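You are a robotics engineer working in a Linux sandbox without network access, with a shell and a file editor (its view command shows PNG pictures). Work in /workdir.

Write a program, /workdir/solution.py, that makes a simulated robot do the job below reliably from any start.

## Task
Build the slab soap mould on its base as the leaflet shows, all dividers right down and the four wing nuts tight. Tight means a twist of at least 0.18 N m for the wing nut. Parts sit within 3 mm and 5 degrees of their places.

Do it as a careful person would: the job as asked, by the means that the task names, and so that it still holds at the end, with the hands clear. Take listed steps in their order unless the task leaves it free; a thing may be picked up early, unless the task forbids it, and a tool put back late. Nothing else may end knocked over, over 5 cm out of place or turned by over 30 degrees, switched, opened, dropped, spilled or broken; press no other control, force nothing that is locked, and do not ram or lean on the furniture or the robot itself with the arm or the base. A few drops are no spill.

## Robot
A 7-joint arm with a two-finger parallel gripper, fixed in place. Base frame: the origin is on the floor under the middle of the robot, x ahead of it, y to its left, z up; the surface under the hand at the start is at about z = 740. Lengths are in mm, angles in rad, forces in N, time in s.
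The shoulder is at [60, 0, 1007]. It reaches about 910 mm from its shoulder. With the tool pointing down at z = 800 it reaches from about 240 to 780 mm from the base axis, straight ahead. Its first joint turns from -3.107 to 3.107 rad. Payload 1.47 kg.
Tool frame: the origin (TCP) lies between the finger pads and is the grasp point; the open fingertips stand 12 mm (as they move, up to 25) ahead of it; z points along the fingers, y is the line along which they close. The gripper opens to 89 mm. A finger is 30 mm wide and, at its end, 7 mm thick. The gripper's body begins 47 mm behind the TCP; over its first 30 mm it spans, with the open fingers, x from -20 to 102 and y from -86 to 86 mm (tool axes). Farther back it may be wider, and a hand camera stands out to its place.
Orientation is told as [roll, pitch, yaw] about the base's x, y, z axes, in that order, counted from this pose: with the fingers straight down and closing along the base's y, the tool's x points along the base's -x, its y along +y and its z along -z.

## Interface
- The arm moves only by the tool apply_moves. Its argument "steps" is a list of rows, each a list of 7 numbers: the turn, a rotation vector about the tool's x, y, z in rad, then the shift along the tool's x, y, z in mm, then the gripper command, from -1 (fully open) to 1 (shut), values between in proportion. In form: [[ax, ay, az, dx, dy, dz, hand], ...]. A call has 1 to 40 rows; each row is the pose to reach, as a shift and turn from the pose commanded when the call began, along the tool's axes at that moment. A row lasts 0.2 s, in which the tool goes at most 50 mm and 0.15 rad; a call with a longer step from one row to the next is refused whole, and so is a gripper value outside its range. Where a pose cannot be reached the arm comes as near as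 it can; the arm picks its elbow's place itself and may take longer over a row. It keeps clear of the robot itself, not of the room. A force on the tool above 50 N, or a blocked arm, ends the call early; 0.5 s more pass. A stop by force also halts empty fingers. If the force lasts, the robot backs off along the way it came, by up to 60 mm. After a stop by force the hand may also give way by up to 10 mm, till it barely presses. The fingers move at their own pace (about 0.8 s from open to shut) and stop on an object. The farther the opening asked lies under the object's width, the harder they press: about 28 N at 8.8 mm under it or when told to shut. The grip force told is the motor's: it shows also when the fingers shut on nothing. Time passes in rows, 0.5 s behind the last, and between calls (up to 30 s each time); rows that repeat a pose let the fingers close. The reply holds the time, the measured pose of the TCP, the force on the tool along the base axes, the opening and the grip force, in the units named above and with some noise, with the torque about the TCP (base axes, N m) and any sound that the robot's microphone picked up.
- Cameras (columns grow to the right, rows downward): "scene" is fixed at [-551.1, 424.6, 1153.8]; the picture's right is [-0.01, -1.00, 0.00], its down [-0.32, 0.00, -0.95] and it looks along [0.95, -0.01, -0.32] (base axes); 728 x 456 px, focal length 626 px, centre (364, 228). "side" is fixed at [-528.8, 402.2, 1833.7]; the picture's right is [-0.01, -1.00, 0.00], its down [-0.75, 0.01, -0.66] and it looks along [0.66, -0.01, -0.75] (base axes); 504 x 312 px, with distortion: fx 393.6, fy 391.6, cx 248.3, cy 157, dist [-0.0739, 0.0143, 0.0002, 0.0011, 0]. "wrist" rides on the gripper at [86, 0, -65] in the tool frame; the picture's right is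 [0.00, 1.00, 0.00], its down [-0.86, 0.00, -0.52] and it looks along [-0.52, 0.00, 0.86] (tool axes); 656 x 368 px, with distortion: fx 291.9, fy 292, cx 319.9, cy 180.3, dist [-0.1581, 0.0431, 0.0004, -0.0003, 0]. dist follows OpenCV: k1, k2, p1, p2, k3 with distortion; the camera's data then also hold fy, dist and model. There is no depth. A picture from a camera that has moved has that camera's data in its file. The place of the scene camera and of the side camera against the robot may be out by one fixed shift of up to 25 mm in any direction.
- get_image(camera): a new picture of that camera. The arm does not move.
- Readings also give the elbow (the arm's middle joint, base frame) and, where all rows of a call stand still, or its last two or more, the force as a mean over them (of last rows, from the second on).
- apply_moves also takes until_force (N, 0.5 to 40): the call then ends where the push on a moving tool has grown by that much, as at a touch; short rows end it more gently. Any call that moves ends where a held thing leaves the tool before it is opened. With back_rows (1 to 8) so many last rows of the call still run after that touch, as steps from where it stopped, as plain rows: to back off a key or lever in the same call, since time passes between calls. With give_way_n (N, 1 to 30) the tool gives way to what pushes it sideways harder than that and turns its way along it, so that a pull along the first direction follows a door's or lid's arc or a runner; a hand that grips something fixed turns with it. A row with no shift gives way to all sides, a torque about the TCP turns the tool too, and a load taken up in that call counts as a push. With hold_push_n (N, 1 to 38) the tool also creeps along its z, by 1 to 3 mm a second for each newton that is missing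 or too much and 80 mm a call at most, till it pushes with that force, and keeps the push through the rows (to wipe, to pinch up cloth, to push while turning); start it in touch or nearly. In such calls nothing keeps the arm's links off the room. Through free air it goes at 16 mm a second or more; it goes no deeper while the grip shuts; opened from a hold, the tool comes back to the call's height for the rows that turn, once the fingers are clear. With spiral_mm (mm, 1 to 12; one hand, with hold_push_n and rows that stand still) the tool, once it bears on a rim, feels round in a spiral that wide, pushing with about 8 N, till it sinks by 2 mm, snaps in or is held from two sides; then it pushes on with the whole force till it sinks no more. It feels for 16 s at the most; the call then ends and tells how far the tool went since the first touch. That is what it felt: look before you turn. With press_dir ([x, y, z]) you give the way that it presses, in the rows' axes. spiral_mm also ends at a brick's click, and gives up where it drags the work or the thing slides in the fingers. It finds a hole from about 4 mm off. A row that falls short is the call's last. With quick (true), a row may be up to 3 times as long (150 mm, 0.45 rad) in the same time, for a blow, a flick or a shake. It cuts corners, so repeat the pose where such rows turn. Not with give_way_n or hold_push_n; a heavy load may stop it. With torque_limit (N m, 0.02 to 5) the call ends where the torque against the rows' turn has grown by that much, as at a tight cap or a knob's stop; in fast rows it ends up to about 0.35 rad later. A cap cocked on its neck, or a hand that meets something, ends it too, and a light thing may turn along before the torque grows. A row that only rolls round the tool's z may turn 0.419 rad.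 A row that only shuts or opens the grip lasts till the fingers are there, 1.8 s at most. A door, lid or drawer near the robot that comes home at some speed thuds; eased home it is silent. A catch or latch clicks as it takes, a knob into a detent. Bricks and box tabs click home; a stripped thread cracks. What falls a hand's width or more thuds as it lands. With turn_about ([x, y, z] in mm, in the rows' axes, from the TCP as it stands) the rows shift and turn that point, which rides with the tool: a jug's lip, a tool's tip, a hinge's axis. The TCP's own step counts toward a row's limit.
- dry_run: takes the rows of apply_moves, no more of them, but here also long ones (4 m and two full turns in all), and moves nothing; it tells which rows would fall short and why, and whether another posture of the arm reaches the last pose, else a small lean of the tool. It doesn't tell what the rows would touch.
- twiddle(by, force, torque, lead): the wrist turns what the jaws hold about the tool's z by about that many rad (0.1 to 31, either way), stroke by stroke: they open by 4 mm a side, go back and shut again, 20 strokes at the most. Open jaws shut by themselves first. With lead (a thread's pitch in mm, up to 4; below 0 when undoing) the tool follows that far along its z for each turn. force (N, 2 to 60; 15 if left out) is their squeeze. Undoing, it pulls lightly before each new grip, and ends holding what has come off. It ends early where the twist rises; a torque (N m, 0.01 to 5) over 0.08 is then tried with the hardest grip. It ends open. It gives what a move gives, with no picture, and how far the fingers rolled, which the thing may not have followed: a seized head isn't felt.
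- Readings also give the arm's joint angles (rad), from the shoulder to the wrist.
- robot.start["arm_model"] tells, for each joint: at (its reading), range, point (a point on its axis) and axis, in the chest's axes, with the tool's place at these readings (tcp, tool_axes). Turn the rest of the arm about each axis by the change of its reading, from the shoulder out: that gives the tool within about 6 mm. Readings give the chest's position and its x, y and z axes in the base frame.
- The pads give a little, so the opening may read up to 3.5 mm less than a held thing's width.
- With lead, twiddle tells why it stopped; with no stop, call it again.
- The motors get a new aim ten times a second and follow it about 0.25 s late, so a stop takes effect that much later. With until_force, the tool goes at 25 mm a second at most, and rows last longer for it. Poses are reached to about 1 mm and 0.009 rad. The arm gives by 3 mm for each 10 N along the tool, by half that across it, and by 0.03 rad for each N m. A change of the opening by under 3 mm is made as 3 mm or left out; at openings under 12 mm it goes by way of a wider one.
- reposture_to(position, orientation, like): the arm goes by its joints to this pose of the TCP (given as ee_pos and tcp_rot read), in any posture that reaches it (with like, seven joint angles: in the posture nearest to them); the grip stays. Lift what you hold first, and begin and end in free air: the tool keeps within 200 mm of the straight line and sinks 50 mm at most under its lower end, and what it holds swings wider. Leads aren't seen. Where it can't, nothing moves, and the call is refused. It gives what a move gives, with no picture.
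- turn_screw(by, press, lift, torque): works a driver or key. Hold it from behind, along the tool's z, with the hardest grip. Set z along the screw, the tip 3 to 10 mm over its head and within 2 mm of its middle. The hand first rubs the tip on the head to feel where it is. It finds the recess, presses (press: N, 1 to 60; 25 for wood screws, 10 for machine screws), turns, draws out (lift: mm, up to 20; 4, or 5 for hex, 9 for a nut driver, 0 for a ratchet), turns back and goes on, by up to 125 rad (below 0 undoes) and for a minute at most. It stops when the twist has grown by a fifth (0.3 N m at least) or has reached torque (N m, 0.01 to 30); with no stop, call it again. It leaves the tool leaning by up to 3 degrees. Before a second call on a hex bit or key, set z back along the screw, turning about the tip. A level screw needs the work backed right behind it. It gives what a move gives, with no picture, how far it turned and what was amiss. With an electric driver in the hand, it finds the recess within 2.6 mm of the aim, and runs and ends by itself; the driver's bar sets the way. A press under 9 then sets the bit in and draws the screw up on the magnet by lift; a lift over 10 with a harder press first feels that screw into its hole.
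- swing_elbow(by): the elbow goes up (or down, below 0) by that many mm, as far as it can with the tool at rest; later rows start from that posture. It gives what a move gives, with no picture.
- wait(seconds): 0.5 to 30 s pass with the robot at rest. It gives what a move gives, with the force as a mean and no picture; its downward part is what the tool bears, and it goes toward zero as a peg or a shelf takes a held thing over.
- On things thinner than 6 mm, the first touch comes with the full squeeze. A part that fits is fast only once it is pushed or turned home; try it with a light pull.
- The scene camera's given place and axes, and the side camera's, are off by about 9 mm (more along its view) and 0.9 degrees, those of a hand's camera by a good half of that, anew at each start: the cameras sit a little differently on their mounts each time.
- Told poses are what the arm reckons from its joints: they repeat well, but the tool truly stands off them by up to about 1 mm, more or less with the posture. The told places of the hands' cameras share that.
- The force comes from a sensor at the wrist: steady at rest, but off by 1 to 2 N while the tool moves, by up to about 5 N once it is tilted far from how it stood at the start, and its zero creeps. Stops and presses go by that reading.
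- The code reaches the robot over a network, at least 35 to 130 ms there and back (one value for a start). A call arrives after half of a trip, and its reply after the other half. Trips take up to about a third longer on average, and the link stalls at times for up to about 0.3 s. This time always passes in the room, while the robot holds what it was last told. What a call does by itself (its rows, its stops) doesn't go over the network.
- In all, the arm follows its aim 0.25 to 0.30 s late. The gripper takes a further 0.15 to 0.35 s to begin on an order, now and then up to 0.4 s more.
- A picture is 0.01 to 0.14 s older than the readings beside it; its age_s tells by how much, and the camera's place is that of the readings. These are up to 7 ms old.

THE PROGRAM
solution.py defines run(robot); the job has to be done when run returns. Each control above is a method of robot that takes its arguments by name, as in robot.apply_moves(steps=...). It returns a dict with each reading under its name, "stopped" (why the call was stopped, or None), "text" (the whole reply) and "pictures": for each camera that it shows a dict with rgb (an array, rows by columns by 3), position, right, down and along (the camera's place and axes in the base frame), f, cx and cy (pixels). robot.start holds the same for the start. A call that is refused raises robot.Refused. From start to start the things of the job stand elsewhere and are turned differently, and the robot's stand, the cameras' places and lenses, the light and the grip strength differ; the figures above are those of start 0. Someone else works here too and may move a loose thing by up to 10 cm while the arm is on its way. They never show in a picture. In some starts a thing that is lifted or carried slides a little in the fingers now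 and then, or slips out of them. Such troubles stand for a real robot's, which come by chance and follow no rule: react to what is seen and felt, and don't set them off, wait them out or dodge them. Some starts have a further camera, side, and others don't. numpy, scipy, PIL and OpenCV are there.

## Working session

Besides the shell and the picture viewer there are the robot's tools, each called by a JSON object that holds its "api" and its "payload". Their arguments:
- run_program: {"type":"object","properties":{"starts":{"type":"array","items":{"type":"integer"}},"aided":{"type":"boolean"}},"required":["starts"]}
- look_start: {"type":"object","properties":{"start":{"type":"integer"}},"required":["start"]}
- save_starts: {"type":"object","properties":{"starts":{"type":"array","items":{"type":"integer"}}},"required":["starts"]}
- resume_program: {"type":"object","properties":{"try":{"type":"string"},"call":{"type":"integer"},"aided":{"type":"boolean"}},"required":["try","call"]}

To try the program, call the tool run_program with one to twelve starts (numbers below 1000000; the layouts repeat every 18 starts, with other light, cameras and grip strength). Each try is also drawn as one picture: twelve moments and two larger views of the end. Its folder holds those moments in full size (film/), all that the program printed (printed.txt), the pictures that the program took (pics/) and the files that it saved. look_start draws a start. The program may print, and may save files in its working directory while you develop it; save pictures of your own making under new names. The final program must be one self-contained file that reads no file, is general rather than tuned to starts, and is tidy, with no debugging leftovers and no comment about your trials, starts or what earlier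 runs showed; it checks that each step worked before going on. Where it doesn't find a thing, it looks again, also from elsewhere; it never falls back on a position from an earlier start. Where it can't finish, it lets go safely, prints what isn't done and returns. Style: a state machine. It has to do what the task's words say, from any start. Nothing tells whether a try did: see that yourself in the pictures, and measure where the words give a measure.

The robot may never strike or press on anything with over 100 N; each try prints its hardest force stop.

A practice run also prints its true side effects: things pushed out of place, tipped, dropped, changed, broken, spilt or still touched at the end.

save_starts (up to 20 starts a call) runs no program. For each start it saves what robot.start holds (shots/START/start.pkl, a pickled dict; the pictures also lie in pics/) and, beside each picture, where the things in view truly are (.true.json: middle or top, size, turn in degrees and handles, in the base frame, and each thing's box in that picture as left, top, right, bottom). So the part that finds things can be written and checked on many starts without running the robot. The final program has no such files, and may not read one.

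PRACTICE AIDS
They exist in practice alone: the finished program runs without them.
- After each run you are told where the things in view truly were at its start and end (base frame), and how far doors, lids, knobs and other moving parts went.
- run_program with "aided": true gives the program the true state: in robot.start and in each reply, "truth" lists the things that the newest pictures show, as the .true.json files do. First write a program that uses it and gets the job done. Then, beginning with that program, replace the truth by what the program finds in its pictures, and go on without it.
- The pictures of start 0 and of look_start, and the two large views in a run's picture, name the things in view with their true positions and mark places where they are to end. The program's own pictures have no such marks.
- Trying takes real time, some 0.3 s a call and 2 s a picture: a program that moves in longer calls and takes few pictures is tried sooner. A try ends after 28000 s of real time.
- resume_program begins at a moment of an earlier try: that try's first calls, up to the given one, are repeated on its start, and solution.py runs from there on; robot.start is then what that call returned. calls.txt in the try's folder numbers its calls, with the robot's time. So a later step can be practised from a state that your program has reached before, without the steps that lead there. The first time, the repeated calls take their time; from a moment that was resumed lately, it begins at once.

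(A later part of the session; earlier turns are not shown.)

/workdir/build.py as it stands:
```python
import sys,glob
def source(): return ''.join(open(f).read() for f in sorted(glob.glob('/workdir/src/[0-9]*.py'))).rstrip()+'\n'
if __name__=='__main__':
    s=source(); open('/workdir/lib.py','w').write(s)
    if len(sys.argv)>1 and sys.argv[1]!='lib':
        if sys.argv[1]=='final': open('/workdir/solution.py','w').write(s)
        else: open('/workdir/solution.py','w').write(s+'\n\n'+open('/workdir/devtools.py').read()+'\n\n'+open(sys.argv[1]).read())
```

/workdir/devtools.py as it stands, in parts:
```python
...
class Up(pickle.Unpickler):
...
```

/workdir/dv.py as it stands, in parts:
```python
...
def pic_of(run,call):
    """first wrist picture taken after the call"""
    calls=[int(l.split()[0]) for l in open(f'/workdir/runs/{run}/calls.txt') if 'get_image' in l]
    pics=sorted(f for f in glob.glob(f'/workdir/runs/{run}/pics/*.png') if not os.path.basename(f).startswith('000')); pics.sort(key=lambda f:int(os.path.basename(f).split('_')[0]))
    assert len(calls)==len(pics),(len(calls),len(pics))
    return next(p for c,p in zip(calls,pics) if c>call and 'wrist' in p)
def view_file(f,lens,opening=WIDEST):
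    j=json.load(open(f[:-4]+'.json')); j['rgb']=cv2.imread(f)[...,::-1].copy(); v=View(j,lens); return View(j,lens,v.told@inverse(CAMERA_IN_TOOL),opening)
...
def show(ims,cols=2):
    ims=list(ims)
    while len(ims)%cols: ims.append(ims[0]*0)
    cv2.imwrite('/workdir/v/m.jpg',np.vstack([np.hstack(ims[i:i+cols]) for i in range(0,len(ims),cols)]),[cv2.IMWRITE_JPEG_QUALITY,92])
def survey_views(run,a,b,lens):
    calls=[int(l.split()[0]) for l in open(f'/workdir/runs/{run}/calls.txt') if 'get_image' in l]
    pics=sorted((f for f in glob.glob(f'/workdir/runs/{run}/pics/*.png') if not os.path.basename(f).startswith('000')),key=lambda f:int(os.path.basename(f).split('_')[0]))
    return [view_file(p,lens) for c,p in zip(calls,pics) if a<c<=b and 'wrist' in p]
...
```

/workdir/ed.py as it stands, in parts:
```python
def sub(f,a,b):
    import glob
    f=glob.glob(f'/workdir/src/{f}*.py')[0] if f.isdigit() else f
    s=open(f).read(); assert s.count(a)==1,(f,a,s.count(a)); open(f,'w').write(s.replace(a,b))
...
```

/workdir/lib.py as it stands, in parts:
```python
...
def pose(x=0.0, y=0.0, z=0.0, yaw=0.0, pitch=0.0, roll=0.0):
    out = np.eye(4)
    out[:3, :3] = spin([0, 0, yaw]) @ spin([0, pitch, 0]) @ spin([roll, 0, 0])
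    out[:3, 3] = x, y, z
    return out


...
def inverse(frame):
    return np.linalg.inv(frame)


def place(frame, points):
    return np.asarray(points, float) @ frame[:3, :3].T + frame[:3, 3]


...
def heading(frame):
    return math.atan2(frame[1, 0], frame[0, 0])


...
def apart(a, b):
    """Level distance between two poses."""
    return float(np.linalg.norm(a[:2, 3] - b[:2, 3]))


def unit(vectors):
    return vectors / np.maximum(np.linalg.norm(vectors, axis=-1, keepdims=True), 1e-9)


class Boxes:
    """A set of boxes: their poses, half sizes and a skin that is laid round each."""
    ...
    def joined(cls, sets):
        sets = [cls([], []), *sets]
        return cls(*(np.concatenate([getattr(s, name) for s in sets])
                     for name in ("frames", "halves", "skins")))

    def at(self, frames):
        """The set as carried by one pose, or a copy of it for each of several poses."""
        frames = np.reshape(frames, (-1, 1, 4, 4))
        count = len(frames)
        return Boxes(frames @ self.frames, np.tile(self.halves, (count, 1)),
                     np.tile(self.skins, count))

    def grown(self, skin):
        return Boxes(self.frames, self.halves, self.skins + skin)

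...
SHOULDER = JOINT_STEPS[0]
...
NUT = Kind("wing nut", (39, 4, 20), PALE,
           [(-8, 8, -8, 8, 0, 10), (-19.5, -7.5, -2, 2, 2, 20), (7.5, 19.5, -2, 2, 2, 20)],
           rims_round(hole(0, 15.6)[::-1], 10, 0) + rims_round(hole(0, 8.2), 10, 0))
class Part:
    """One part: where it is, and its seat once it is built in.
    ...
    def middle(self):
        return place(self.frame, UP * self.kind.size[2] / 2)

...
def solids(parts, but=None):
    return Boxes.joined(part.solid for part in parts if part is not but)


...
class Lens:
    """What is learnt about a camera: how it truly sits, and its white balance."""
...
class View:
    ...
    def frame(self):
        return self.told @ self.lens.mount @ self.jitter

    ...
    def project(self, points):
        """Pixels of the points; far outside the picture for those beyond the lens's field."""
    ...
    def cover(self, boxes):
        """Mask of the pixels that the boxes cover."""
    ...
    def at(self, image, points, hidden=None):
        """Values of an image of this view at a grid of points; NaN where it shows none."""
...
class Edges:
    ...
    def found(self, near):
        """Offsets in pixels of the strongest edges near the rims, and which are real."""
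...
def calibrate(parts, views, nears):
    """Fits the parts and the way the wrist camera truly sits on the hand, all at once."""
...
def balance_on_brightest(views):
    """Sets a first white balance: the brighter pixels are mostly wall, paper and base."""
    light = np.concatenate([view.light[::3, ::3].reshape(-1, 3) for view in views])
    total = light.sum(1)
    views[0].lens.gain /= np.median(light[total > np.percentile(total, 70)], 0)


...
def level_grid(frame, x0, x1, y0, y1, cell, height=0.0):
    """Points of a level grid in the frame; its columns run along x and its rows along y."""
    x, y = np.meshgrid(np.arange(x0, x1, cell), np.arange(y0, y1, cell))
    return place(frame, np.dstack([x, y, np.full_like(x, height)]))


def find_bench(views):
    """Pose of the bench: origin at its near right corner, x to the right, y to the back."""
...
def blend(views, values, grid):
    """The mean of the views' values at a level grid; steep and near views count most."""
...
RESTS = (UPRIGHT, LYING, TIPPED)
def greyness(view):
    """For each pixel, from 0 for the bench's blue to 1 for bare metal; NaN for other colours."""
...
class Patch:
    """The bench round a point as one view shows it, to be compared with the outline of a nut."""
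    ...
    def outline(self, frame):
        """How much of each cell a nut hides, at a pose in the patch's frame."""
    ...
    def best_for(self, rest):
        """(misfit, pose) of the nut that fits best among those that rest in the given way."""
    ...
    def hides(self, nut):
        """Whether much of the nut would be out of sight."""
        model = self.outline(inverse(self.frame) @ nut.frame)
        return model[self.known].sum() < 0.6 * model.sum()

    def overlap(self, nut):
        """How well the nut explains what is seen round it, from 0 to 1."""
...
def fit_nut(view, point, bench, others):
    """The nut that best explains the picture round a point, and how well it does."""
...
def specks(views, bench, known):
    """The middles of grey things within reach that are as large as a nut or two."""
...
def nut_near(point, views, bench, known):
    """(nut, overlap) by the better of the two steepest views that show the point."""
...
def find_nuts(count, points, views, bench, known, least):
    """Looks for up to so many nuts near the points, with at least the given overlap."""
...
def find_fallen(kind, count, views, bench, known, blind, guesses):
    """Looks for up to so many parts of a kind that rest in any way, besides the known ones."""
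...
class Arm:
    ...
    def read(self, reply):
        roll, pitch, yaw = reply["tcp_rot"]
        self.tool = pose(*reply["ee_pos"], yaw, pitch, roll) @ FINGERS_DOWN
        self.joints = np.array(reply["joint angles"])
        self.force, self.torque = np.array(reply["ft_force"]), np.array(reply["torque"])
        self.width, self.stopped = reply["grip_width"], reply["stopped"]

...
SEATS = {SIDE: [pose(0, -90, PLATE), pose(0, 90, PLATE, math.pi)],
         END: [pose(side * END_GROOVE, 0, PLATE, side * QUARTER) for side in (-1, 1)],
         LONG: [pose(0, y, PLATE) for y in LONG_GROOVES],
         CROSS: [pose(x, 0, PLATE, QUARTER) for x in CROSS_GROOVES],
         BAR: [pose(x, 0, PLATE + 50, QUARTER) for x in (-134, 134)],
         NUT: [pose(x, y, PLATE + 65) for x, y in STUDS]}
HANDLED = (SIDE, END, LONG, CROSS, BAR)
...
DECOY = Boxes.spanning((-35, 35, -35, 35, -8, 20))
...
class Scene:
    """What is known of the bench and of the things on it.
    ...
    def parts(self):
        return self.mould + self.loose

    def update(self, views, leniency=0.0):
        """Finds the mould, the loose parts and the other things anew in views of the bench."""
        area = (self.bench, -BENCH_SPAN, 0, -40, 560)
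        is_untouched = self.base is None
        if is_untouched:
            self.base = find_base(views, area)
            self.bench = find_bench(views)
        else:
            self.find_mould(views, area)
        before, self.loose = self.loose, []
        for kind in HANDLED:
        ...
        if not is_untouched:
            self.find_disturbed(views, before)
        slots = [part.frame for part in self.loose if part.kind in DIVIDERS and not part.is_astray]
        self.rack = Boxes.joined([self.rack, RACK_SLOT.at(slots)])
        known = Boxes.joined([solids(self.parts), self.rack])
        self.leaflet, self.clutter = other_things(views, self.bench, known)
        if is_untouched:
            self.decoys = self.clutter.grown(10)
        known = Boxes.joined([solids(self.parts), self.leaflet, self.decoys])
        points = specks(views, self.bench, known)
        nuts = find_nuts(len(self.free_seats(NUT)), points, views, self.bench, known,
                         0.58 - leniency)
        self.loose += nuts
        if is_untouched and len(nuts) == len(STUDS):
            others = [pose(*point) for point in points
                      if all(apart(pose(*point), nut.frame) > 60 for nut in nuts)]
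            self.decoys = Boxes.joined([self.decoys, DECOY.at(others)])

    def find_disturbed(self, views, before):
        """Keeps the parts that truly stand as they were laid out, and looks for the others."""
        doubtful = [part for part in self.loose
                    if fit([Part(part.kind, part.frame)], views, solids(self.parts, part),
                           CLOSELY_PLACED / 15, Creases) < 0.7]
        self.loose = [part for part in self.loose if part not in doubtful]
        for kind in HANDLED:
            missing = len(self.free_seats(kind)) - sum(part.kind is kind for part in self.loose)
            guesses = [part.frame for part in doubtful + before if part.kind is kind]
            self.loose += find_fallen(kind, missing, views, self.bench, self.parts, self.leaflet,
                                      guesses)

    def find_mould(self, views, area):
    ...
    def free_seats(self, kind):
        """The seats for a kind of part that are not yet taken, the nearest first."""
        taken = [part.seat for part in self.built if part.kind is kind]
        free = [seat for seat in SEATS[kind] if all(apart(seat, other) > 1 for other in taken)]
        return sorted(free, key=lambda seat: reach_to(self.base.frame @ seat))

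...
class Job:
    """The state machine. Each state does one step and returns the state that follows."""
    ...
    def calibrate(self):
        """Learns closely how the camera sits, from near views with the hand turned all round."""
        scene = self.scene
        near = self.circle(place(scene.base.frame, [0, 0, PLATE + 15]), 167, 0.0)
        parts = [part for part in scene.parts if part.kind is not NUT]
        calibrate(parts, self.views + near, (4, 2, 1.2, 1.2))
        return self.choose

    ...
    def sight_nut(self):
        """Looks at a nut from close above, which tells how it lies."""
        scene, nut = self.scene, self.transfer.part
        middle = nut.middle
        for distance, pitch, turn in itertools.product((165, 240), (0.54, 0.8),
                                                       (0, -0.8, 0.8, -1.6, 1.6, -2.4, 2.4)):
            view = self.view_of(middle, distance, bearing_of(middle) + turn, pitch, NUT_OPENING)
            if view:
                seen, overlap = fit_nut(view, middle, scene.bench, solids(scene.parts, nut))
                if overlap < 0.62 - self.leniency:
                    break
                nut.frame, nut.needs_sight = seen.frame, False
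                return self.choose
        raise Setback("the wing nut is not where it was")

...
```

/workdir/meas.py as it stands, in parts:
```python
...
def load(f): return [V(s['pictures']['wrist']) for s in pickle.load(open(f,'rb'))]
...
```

View /workdir/v/m.jpg

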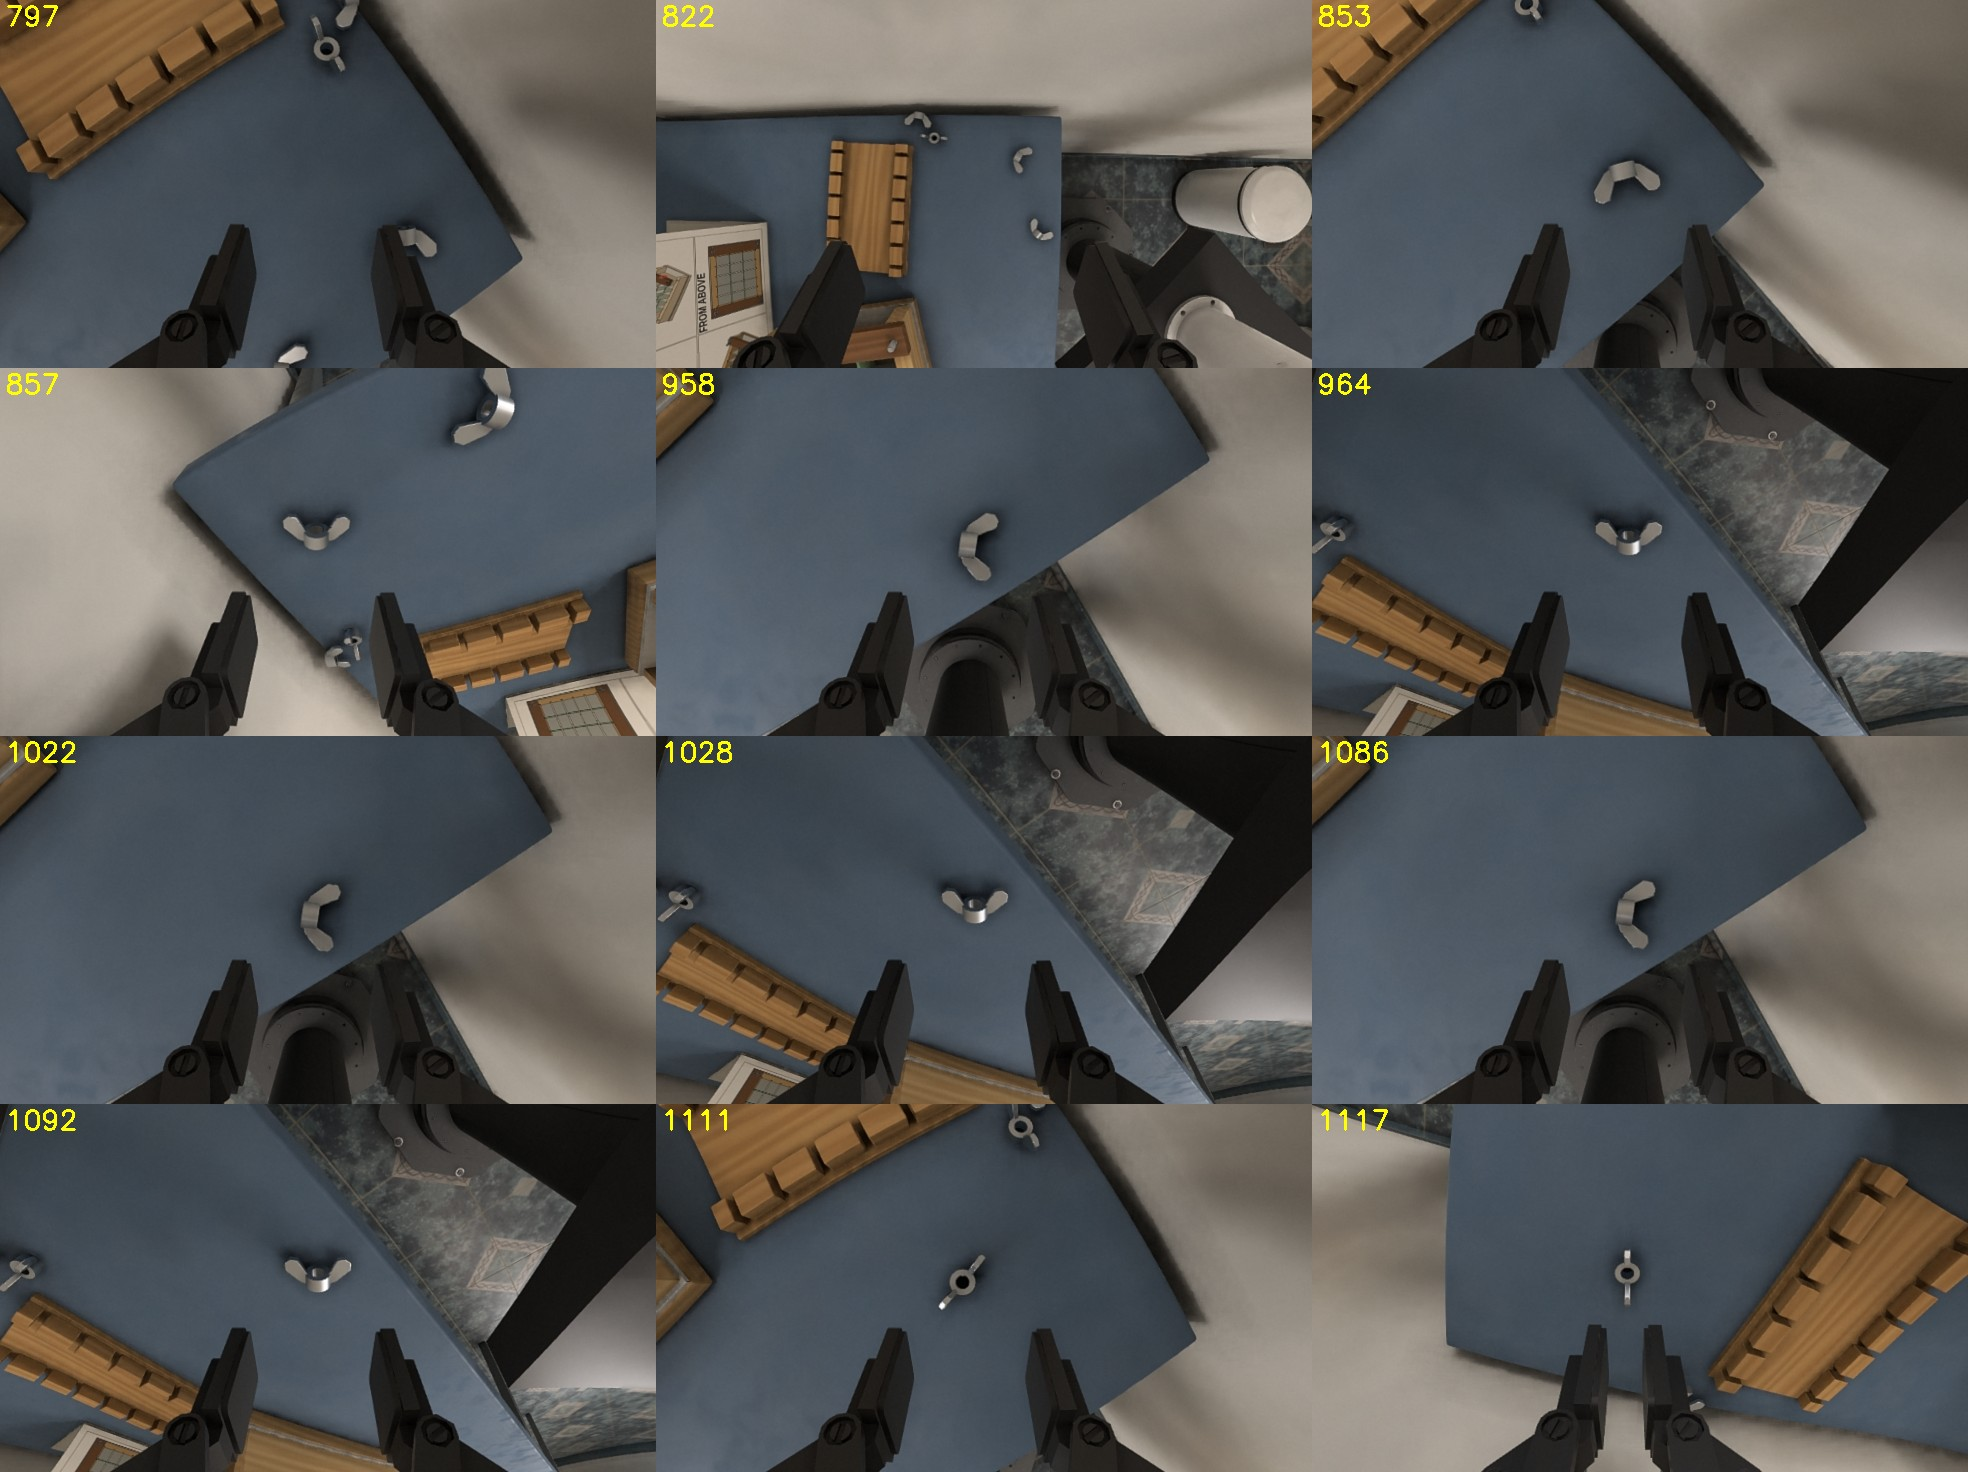

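```bash
cd /workdir && cat > q72.py <<'E'
import glob,os,json,cv2,sys
import numpy as np
run=sys.argv[1]
L=[l.split() for l in open(f'runs/{run}/calls.txt')]
calls=[(int(l[0]),float(l[1])) for l in L if 'get_image' in l]
pics=sorted((f for f in glob.glob(f'runs/{run}/pics/*.png') if not os.path.basename(f).startswith('000')),key=lambda f:int(os.path.basename(f).split('_')[0]))
D={c:p for (c,t),p in zip(calls,pics)}
want=list(map(int,sys.argv[2:]))
ims=[]
for c in want:
    im=cv2.imread(D[c]); cv2.putText(im,str(c),(5,25),0,0.9,(0,255,255),2); ims.append(im)
n=3 if len(ims)>4 else 2
while len(ims)%n: ims.append(ims[0]*0)
cv2.imwrite('v/m.jpg',np.vstack([np.hstack(ims[i:i+n]) for i in range(0,len(ims),n)]),[cv2.IMWRITE_JPEG_QUALITY,90])
E
python3 q72.py 056_start90 1194 1199 1208 1214 1246 1252
```

```text
(no output)
```

View /workdir/v/m.jpg

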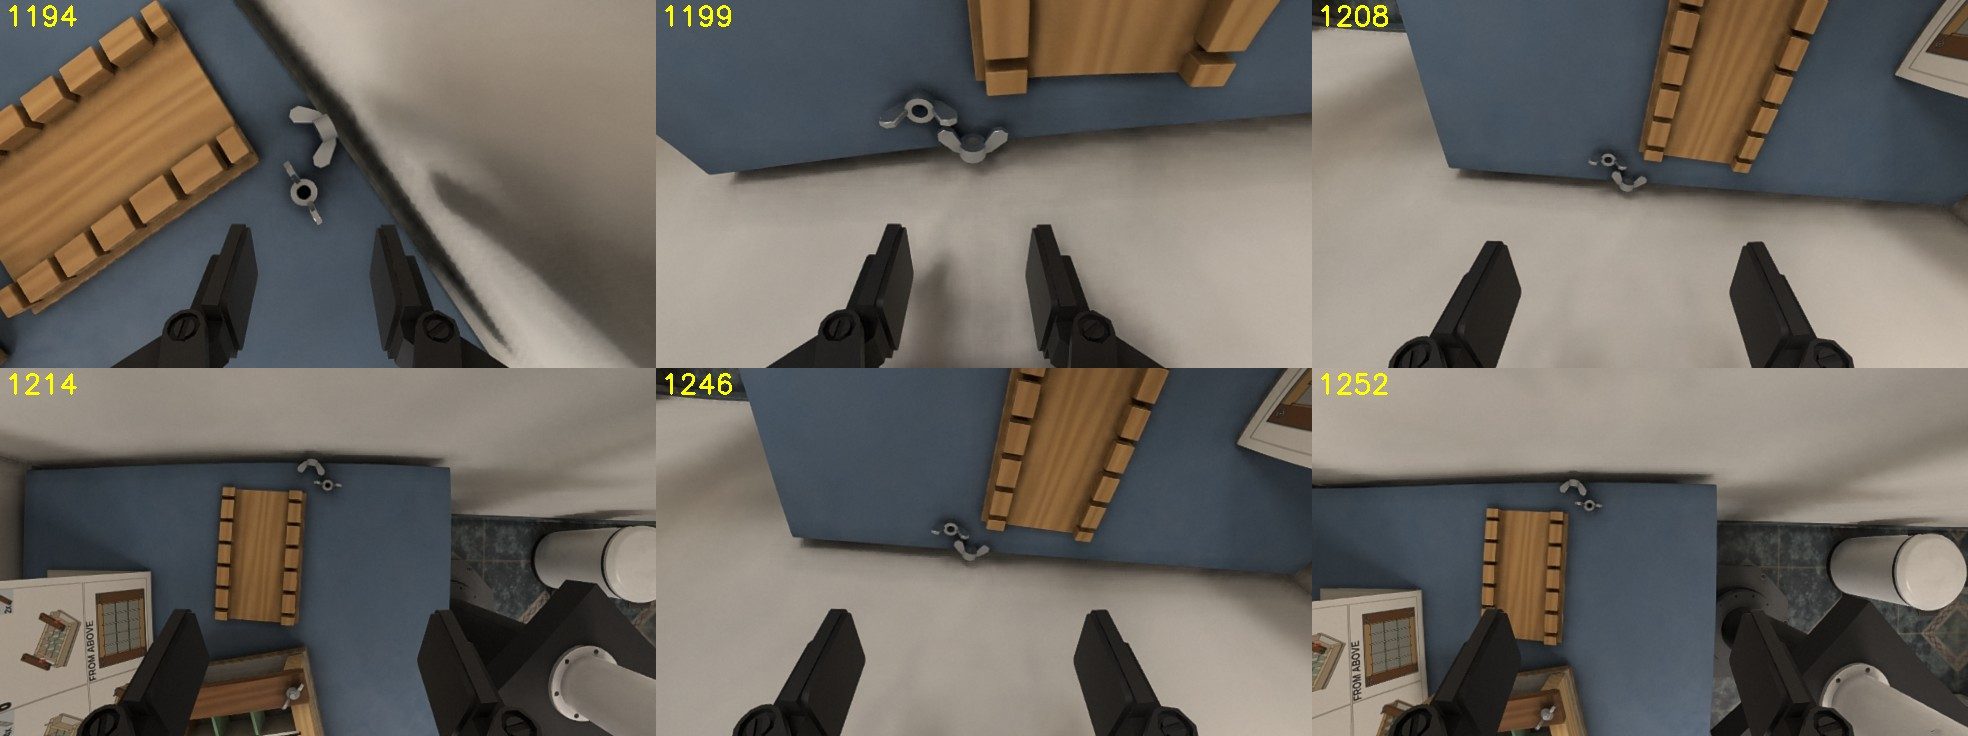

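```bash
cd /workdir && python3 build.py lib && cat > q73.py <<'E'
exec(open('/workdir/dv.py').read())
import pickle,copy
run='056_start90'
lens=Lens()
L=[l.split() for l in open(f'runs/{run}/calls.txt')]
calls=[int(l[0]) for l in L if 'get_image' in l]
V=survey_views(run,0,calls[14],lens); print(len(V))
views=V[:10]
balance_on_brightest(views)
sc=Scene(find_bench(views)); sc.update(views)
calibrate([p for p in sc.parts if p.kind is not NUT],V,(4,2,1.2,1.2))
print([(p.kind.name,p.middle.round()) for p in sc.loose if p.kind is NUT], len(sc.decoys.halves))
print(place(inverse(sc.bench),sc.decoys.frames[:,:3,3]).round()[:,:2].tolist()[-12:])
class J: pass
j=Job.__new__(Job); j.scene=sc; j.lens=lens; j.robot=None
class P2(pickle.Pickler):
    def persistent_id(s,o):
        if isinstance(o,Kind): return o.name
P2(open('p90.pkl','wb')).dump(j)
E
time python3 q73.py
```

```text
14
[('wing nut', array([470.,  15., 748.])), ('wing nut', array([376.,  70., 748.])), ('wing nut', array([498.,  78., 750.])), ('wing nut', array([614.,  82., 748.]))] 76
[[-926.0, 336.0], [-926.0, 363.0], [-899.0, 312.0], [-899.0, 336.0], [-899.0, 362.0], [-874.0, 312.0], [-874.0, 336.0], [-872.0, 361.0], [-784.0, 247.0], [-634.0, 318.0], [-169.0, 464.0], [-182.0, 502.0]]
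real	0m31.418s
user	0m34.810s
sys	0m0.646s
```

```bash
cd /workdir && cat > q74.py <<'E'
exec(open('/workdir/dv.py').read())
import pickle,copy
run='056_start90'
u=Up(open('p90.pkl','rb')); u.robot=None; j=u.load(); sc=j.scene; lens=j.lens
for kind in HANDLED:
    for seat,p in zip(SEATS[kind],[p for p in sc.loose if p.kind is kind]):
        p.seat=seat; p.frame=sc.base.frame@seat; sc.loose.remove(p); sc.built.append(p)
nuts=[p for p in sc.loose]
print('bench coords',[place(inverse(sc.bench),p.middle).round() for p in nuts])
if __name__=='__main__':
  for a,b in((1205,1240),(1243,1277)):
    views=survey_views(run,a,b,lens)
    known=Boxes.joined([solids(sc.mould),sc.leaflet,sc.decoys])
    pts=specks(views,sc.bench,known); print('specks',[place(inverse(sc.bench),p).round() for p in pts])
    for p in pts:
        n,o=nut_near(p,views,sc.bench,known); print('  ',n and n.middle.round(),round(o,2))
  v=view_file(pic_of(run,962),lens,50)
  n=fit_nut(view_file(pic_of(run,956),lens,50),nuts[1].middle,sc.bench,solids(sc.mould)); print(n[0].middle,n[1],place(inverse(sc.bench),n[0].middle))
  P=Patch(v,n[0].frame[:3,3],sc.bench,solids(sc.mould)); print(P.overlap(n[0]),P.hides(n[0]))
  m=P.outline(inverse(P.frame)@n[0].frame)
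  im=np.dstack([np.nan_to_num(P.grey)*255,P.known*80,m*255]).astype(np.uint8)
  g=np.uint8(np.nan_to_num(greyness(v),nan=.5)*255)
  show([cv2.resize(im,(368,368)),cv2.cvtColor(g,cv2.COLOR_GRAY2BGR)])
E
time python3 q74.py
```

```text
bench coords [array([-65.,  59.,   8.]), array([-170.,   32.,    8.]), array([-89., 124.,  10.]), array([-10., 209.,   8.])]
specks [array([-224.,  454.,    8.])]
   None 0
specks [array([-224.,  454.,    8.])]
   None 0
[379.    69.05 748.  ] 0.8545152544975281 [-166.91   32.82    8.  ]
0.3934134244918823 False
real	0m3.412s
user	0m3.415s
sys	0m0.203s
```

View /workdir/v/m.jpg

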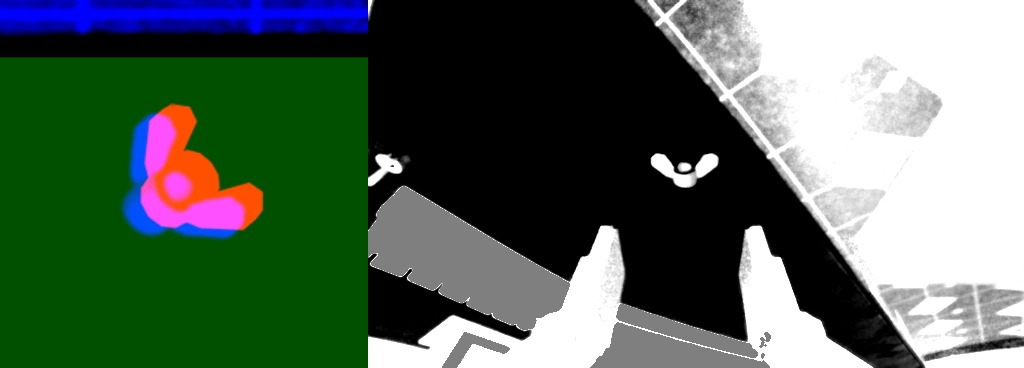

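```bash
cd /workdir && cat > q75.py <<'E'
__name__='x'
exec(open('/workdir/q74.py').read())
for c in (958,964,1022,1028,1086,1092,853,857):
    v=view_file(pic_of(run,c-1),lens,50); n0=nuts[1] if c>900 else nuts[0]
    P=Patch(v,n0.middle,sc.bench,solids(sc.mould))
    out=[]
    for r in RESTS[1:]:
        m,f=P.best_for(r); n=Part(NUT,f); out.append(f'{m:.0f} {n.middle.round(1)} {np.degrees(heading(f)):.0f} ov {P.overlap(n):.2f}')
    print(c,unit(v.eye-n0.middle).round(2),out)
views=survey_views(run,1205,1240,lens)
known=Boxes.joined([solids(sc.mould),sc.leaflet,sc.decoys])
grid = level_grid(sc.bench, -500, -4, 4, 400, 2.0, 8.0)
seen = (view.at(np.nan_to_num(greyness(view)), grid, view.cover(known.grown(2))) for view in views)
g=np.nan_to_num(blend(views, seen, grid))
show([cv2.cvtColor(cv2.resize(np.uint8(g[::-1]*255),None,fx=3,fy=3),cv2.COLOR_GRAY2BGR)],1)
print(lens.mount.round(3))
E
time python3 q75.py
```

```text
bench coords [array([-65.,  59.,   8.]), array([-170.,   32.,    8.]), array([-89., 124.,  10.]), array([-10., 209.,   8.])]
958 [0. 0. 1.] ['-1812 [379.   69.1 748. ] 4 ov 0.85', '-1662 [379.1  68.6 746.8] 4 ov 0.77']
964 [ 0.05 -0.61  0.79] ['-1727 [377.4  74.3 748. ] 5 ov 0.73', '-1694 [377.4  75.5 746.8] 5 ov 0.72']
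1022 [0.01 0.   1.  ] ['-1829 [379.1  69.  748. ] 4 ov 0.85', '-1676 [379.3  68.5 746.8] 4 ov 0.77']
1028 [ 0.05 -0.6   0.8 ] ['-1719 [377.4  74.5 748. ] 5 ov 0.73', '-1685 [377.4  75.6 746.8] 5 ov 0.72']
1086 [0.   0.01 1.  ] ['-1811 [379.1  69.2 748. ] 4 ov 0.85', '-1646 [379.2  68.7 746.8] 4 ov 0.76']
1092 [ 0.06 -0.61  0.79] ['-1711 [377.3  74.3 748. ] 5 ov 0.72', '-1676 [377.3  75.6 746.8] 5 ov 0.71']
853 [0.01 0.   1.  ] ['-1824 [471.2  18.  748. ] -73 ov 0.86', '-1672 [470.9  17.8 746.8] -74 ov 0.78']
857 [-0.57 -0.15  0.81] ['-1711 [472.3  19.3 748. ] -73 ov 0.73', '-1697 [473.6  19.7 746.8] -73 ov 0.73']
[[ 1.    0.01  0.01  2.  ]
 [-0.01  1.   -0.01  0.62]
 [-0.01  0.01  1.   -5.32]
 [ 0.    0.    0.    1.  ]]
real	0m3.590s
user	0m3.651s
sys	0m0.127s
```

View /workdir/v/m.jpg

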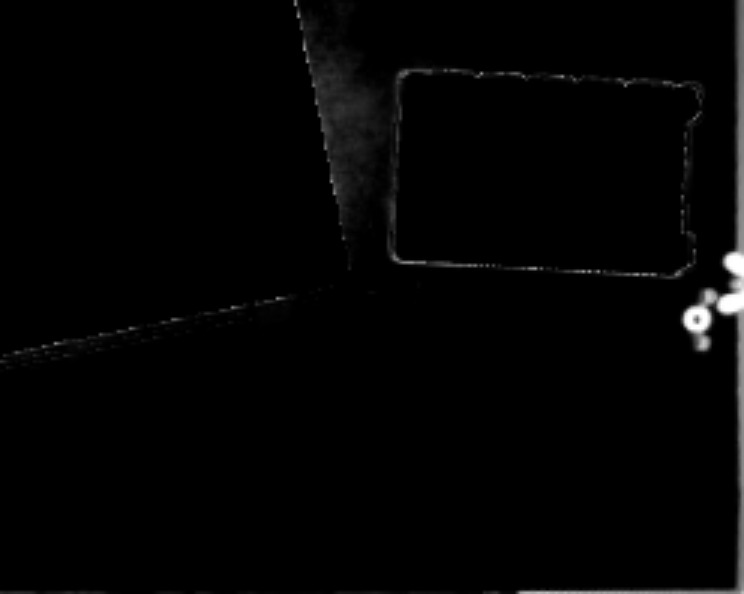

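```bash
cd /workdir && cat > q76.py <<'E'
__name__='x'
exec(open('/workdir/q74.py').read())
for c,pt in ((877,(471,94)),(883,(471,94)),(1111,(471,94)),(1117,(471,94)),(797,(581,88)),(853,(581,88)),(857,(581,88)),(964,(581,88)),(1194,(581,88)),(1199,(581,88)),(1111,(581,88)),(797,(378,73)),(857,(378,73)),(822,(378,73)),(822,(472,20)),(822,(581,88))):
    v=view_file(pic_of(run,c-1),lens,50); p=np.r_[pt,750]
    n,o=fit_nut(v,p,sc.bench,solids(sc.mould))
    print(c,unit(v.eye-p).round(2),v.project(p).round(),n.middle.round(1),round(np.degrees(heading(n.frame))),round(o,2))
print(sc.base.frame.round(3), np.degrees(heading(sc.base.frame)))
for c in (853,958,964):
    j=json.load(open(pic_of(run,c-1)[:-4]+'.json')); print(c,{k:v for k,v in j.items() if k!='dist'})
E
time python3 q76.py
```

```text
bench coords [array([-65.,  59.,   8.]), array([-170.,   32.,    8.]), array([-89., 124.,  10.]), array([-10., 209.,   8.])]
877 [ 0.   -0.01  1.  ] [315. 181.] [471.2  95.7 750. ] -43 0.83
883 [-0.34  0.35  0.87] [313. 171.] [472.9  94.8 750. ] -43 0.69
1111 [ 0.01 -0.01  1.  ] [314. 184.] [473.6  99.3 750. ] -26 0.82
1117 [-0.41  0.25  0.88] [306. 169.] [475.3  98.6 750. ] -26 0.69
797 [-0.43 -0.06  0.9 ] [324.  45.] [580.9  86.1 750. ] 37 0.65
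853 [-0.52 -0.34  0.79] [211.   0.] [583.3  88.1 750. ] 38 0.47
857 [-0.78 -0.37  0.51] [353. 275.] [591.4  87.5 748. ] -24 0.52
964 [-0.73 -0.46  0.51] [ 19. 166.] [590.7  93.3 750. ] 40 0.61
1194 [ 0.04 -0.05  1.  ] [300. 189.] [615.1  83.7 748. ] -144 0.79
1199 [-0.22  0.58  0.78] [268. 110.] [592.2  80.9 748. ] -23 0.49
1111 [-0.52  0.02  0.85] [363.  18.] [582.3  86.1 750. ] 35 0.56
797 [0.58 0.01 0.82] [288. 372.] [376.1  71.8 748. ] 5 0.58
857 [-0.05 -0.52  0.85] [485.  41.] [377.5  74.1 748. ] 5 0.72
822 [0.27 0.03 0.96] [382. 231.] [350.8 130.7 750. ] -33 0.0
822 [0.05 0.16 0.99] [363. 158.] [469.8  17.2 748. ] -72 0.78
822 [-0.2   0.    0.98] [275. 138.] [614.2  83.2 748. ] -144 0.7
[[  0.83   0.55   0.   360.88]
 [ -0.55   0.83   0.   446.65]
 [  0.    -0.     1.   739.84]
 [  0.     0.     0.     1.  ]] -33.61408480091831
853 {'position': [471.2, 17.8, 913.3], 'right': [0.0389, -0.9992, 0.003], 'down': [-0.9992, -0.0389, 0.0019], 'along': [-0.0017, -0.0031, -1.0], 'f': 291.9, 'cx': 319.9, 'cy': 180.3, 'fy': 292.0, 'model': 'radial', 'age_s': 0.016}
958 {'position': [376.7, 73.1, 913.2], 'right': [0.2186, -0.9758, 0.0022], 'down': [-0.9758, -0.2186, 0.003], 'along': [-0.0024, -0.0028, -1.0], 'f': 291.9, 'cx': 319.9, 'cy': 180.3, 'fy': 292.0, 'model': 'radial', 'age_s': 0.017}
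964 {'position': [386.7, -32.3, 882.6], 'right': [-0.9971, -0.0765, 0.0007], 'down': [-0.057, 0.7488, 0.6603], 'along': [-0.0511, 0.6584, -0.751], 'f': 291.9, 'cx': 319.9, 'cy': 180.3, 'fy': 292.0, 'model': 'radial', 'age_s': 0.017}
real	0m9.638s
user	0m9.643s
sys	0m0.188s
```

```bash
cd /workdir && python3 - <<'E'
from ed import sub
sub('55','''    """The middles of grey things within reach that are as large as a nut or two."""''','''    """The middles of grey things within reach that are as large as a nut or two.

    What shows beyond the bench's edges forms long strips, which are taken off.
    """''')
sub('55','''    grey = cv2.blur(np.nan_to_num(blend(views, seen, grid)), (3, 3)) > 0.45
    grey &= np.linalg.norm(grid[..., :2] - SHOULDER[:2], axis=-1) < 850
''','''    image = cv2.blur(np.nan_to_num(blend(views, seen, grid)), (3, 3))
    image[:, -7:] = ndimage.white_tophat(image[:, -7:], (35, 1))
    image[:7] = ndimage.white_tophat(image[:7], (1, 35))
    grey = (image > 0.45) & (np.linalg.norm(grid[..., :2] - SHOULDER[:2], axis=-1) < 850)
''')
sub('55','''def find_nuts(count, points, views, bench, known, least):
    """Looks for up to so many nuts near the points, with at least the given overlap."""
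    rated = sorted((nut_near(point, views, bench, known) for point in points),
                   key=lambda pair: -pair[1])
    nuts = []
    for nut, overlap in rated:
        if overlap > least and all(apart(nut.frame, other.frame) > 20 for other in nuts):
            nuts.append(nut)
    return nuts[:count]
''','''def find_nuts(count, views, bench, known, least):
    """Looks for up to so many nuts with at least the given overlap, also for those side by side."""
    rated = sorted((nut_near(point, views, bench, known) for point in specks(views, bench, known)),
                   key=lambda pair: -pair[1])
    nuts = []
    for nut, overlap in rated:
        if overlap > least and all(apart(nut.frame, other.frame) > 20 for other in nuts):
            nuts.append(nut)
    if 0 < len(nuts) < count:
        known = Boxes.joined([known, solids(nuts)])
        nuts += find_nuts(count - len(nuts), views, bench, known, least)
    return nuts[:count]
''')
sub('70','''        points = specks(views, self.bench, known)
        nuts = find_nuts(len(self.free_seats(NUT)), points, views, self.bench, known,
                         0.58 - leniency)
''','''        nuts = find_nuts(len(self.free_seats(NUT)), views, self.bench, known, 0.58 - leniency)
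''')
sub('70','''            others = [pose(*point) for point in points
''','''            others = [pose(*point) for point in specks(views, self.bench, known)
''')
sub('80','''            is_there = patch.hides(part) or patch.overlap(part) > 0.4 - self.leniency / 2
''','''            nearby = (Part(NUT, pose(*shift) @ part.frame)
                      for shift in itertools.product((-3, 0, 3), repeat=2))
            is_there = patch.hides(part) or max(map(patch.overlap, nearby)) > 0.45 - self.leniency / 2
''')
E
grep -n "is_there = patch" src/80_job.py | awk '{print length($0)}'; python3 build.py lib; cat > q77.py <<'E'
__name__='x'
exec(open('/workdir/q74.py').read())
for a,b in((800,847),(967,1015),(1205,1240),(1243,1277),(1280,1315)):
    views=survey_views(run,a,b,lens)
    known=Boxes.joined([solids(sc.mould),sc.leaflet,sc.decoys])
    t=time.time(); N=find_nuts(4,views,sc.bench,known,0.58)
    print(a,[(n.middle.round().tolist(),round(np.degrees(heading(n.frame)))) for n in N],round(time.time()-t))
    for p in specks(views,sc.bench,known):
        n,o=nut_near(p,views,sc.bench,known); print('     ',p.round(),n and n.middle.round(),round(o,2))
E
python3 q77.py
```

```text
106
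bench coords [array([-65.,  59.,   8.]), array([-170.,   32.,    8.]), array([-89., 124.,  10.]), array([-10., 209.,   8.])]
800 [([470.0, 17.0, 748.0], -73), ([377.0, 72.0, 748.0], 5), ([614.0, 83.0, 748.0], -144), ([580.0, 85.0, 750.0], 38)] 5
      [376.  72. 748.] [377.  72. 748.] 0.81
      [471.  18. 748.] [470.  17. 748.] 0.84
      [598.  85. 748.] [614.  83. 748.] 0.7
967 [([377.0, 72.0, 748.0], 5)] 4
      [376.  73. 748.] [377.  72. 748.] 0.8
      [598.  85. 748.] [585.  80. 748.] 0.57
      [637. 422. 748.] None 0
      [409. 693. 748.] [406. 684. 750.] 0.0
      [467. 652. 748.] None 0
      [437. 699. 748.] None 0
1205 [([614.0, 83.0, 748.0], -144), ([580.0, 84.0, 750.0], 38)] 4
      [589.  82. 748.] [614.  83. 748.] 0.66
      [624.  94. 748.] [614.  82. 748.] 0.65
      [636. 407. 748.] None 0
1243 [([614.0, 83.0, 748.0], -145), ([580.0, 85.0, 750.0], 39)] 2
      [597.  84. 748.] [614.  83. 748.] 0.7
      [637. 407. 748.] None 0
1280 [([584.0, 81.0, 748.0], 15)] 2
      [594.  84. 748.] [584.  81. 748.] 0.59
      [636. 408. 748.] None 0
```

```bash
cd /workdir && python3 - <<'E'
from ed import sub,cut
sub('80','''            nearby = (Part(NUT, pose(*shift) @ part.frame)
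                      for shift in itertools.product((-3, 0, 3), repeat=2))
            is_there = patch.hides(part) or max(map(patch.overlap, nearby)) > 0.45 - self.leniency / 2
''','''            overlap = max(patch.overlap(Part(NUT, pose(*shift) @ part.frame))
                          for shift in itertools.product((-3, 0, 3), repeat=2))
            is_there = patch.hides(part) or overlap > 0.45 - self.leniency / 2
''')
sub('80','''                nut.frame, nut.needs_sight = seen.frame, False
''','''                nut.frame, nut.needs_sight = seen.frame, False
                scene.add_nuts([view], 0.62)
''')
sub('80','''"""Looks at a nut from close above, which tells how it lies."""''','''"""Looks at a nut from close above, which tells how it lies and if another is beside it."""''')
sub('55','''def find_nuts(count, views, bench, known, least):
    """Looks for up to so many nuts with at least the given overlap, also for those side by side."""
''','''def find_nuts(count, views, bench, known, least):
    """Looks for up to so many nuts with at least the given overlap, one in each speck."""
''')
sub('55','''    if 0 < len(nuts) < count:
        known = Boxes.joined([known, solids(nuts)])
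        nuts += find_nuts(count - len(nuts), views, bench, known, least)
''','')
s=open('src/70_scene.py').read()
a=s.index("        known = Boxes.joined([solids(self.parts), self.leaflet, self.decoys])")
b=s.index("    def find_disturbed")
s=s[:a]+'''        self.add_nuts(views, 0.58 - leniency)
        if is_untouched and not self.missing(NUT):
            nuts = [part.frame for part in self.loose if part.kind is NUT]
            others = [pose(*point) for point in specks(views, self.bench, self.accounted)
                      if all(apart(pose(*point), nut) > 60 for nut in nuts)]
            self.decoys = Boxes.joined([self.decoys, DECOY.at(others)])

    def add_nuts(self, views, least):
        """Looks for the nuts that are missing; a second may show once the first is masked."""
        while self.missing(NUT):
            nuts = find_nuts(self.missing(NUT), views, self.bench, self.accounted, least)
            if not nuts:
                break
            self.loose += nuts

'''+s[b:]
s=s.replace('''            missing = len(self.free_seats(kind)) - sum(part.kind is kind for part in self.loose)
            guesses = [part.frame for part in doubtful + before if part.kind is kind]
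            self.loose += find_fallen(kind, missing, views, self.bench, self.parts, self.leaflet,
                                      guesses)
''','''            guesses = [part.frame for part in doubtful + before if part.kind is kind]
            self.loose += find_fallen(kind, self.missing(kind), views, self.bench, self.parts,
                                      self.leaflet, guesses)
''')
s=s.replace('''        return self.mould + self.loose

''','''        return self.mould + self.loose

    @property
    def accounted(self):
        """Boxes round all that is known and looks grey."""
        return Boxes.joined([solids(self.parts), self.leaflet, self.decoys])

    def missing(self, kind):
        """How many parts of a kind are still wanted and have not been found."""
        return len(self.free_seats(kind)) - sum(part.kind is kind for part in self.loose)

''')
open('src/70_scene.py','w').write(s)
E
python3 build.py lib; cat > q77.py <<'E'
__name__='x'
exec(open('/workdir/q74.py').read())
sc.loose=[]
for a,b in((800,847),(967,1015),(1205,1240),(1243,1277),(1280,1315)):
    views=survey_views(run,a,b,lens); sc.loose=[]
    t=time.time(); sc.add_nuts(views,0.58); N=sc.loose
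    print(a,[(n.middle.round().tolist(),round(np.degrees(heading(n.frame)))) for n in N],round(time.time()-t))
for c in (1194,797,853,958,1111):
    v=view_file(pic_of(run,c-1),lens,50); sc.loose=[]
    t=time.time(); sc.add_nuts([v],0.62); N=sc.loose
    print(c,[(n.middle.round().tolist(),round(np.degrees(heading(n.frame)))) for n in N],round(time.time()-t))
E
python3 q77.py; awk 'length>100' lib.py
```

```text
bench coords [array([-65.,  59.,   8.]), array([-170.,   32.,    8.]), array([-89., 124.,  10.]), array([-10., 209.,   8.])]
800 [([470.0, 17.0, 748.0], -73), ([377.0, 72.0, 748.0], 5), ([614.0, 83.0, 748.0], -144), ([580.0, 85.0, 750.0], 38)] 3
967 [([377.0, 72.0, 748.0], 5)] 4
1205 [([614.0, 83.0, 748.0], -144), ([580.0, 84.0, 750.0], 38)] 4
1243 [([614.0, 83.0, 748.0], -145), ([580.0, 85.0, 750.0], 39)] 3
1280 [([584.0, 81.0, 748.0], 15)] 2
1194 [([615.0, 84.0, 748.0], -144), ([580.0, 86.0, 750.0], 38)] 1
797 [([581.0, 86.0, 750.0], 37)] 1
853 [([471.0, 18.0, 748.0], -73)] 0
958 [([379.0, 69.0, 748.0], 4)] 0
1111 [([474.0, 99.0, 750.0], -26)] 1
```

```bash
cd /workdir && python3 build.py final && rm -rf src_v11 && cp -r src src_v11
```

```text
(no output)
```

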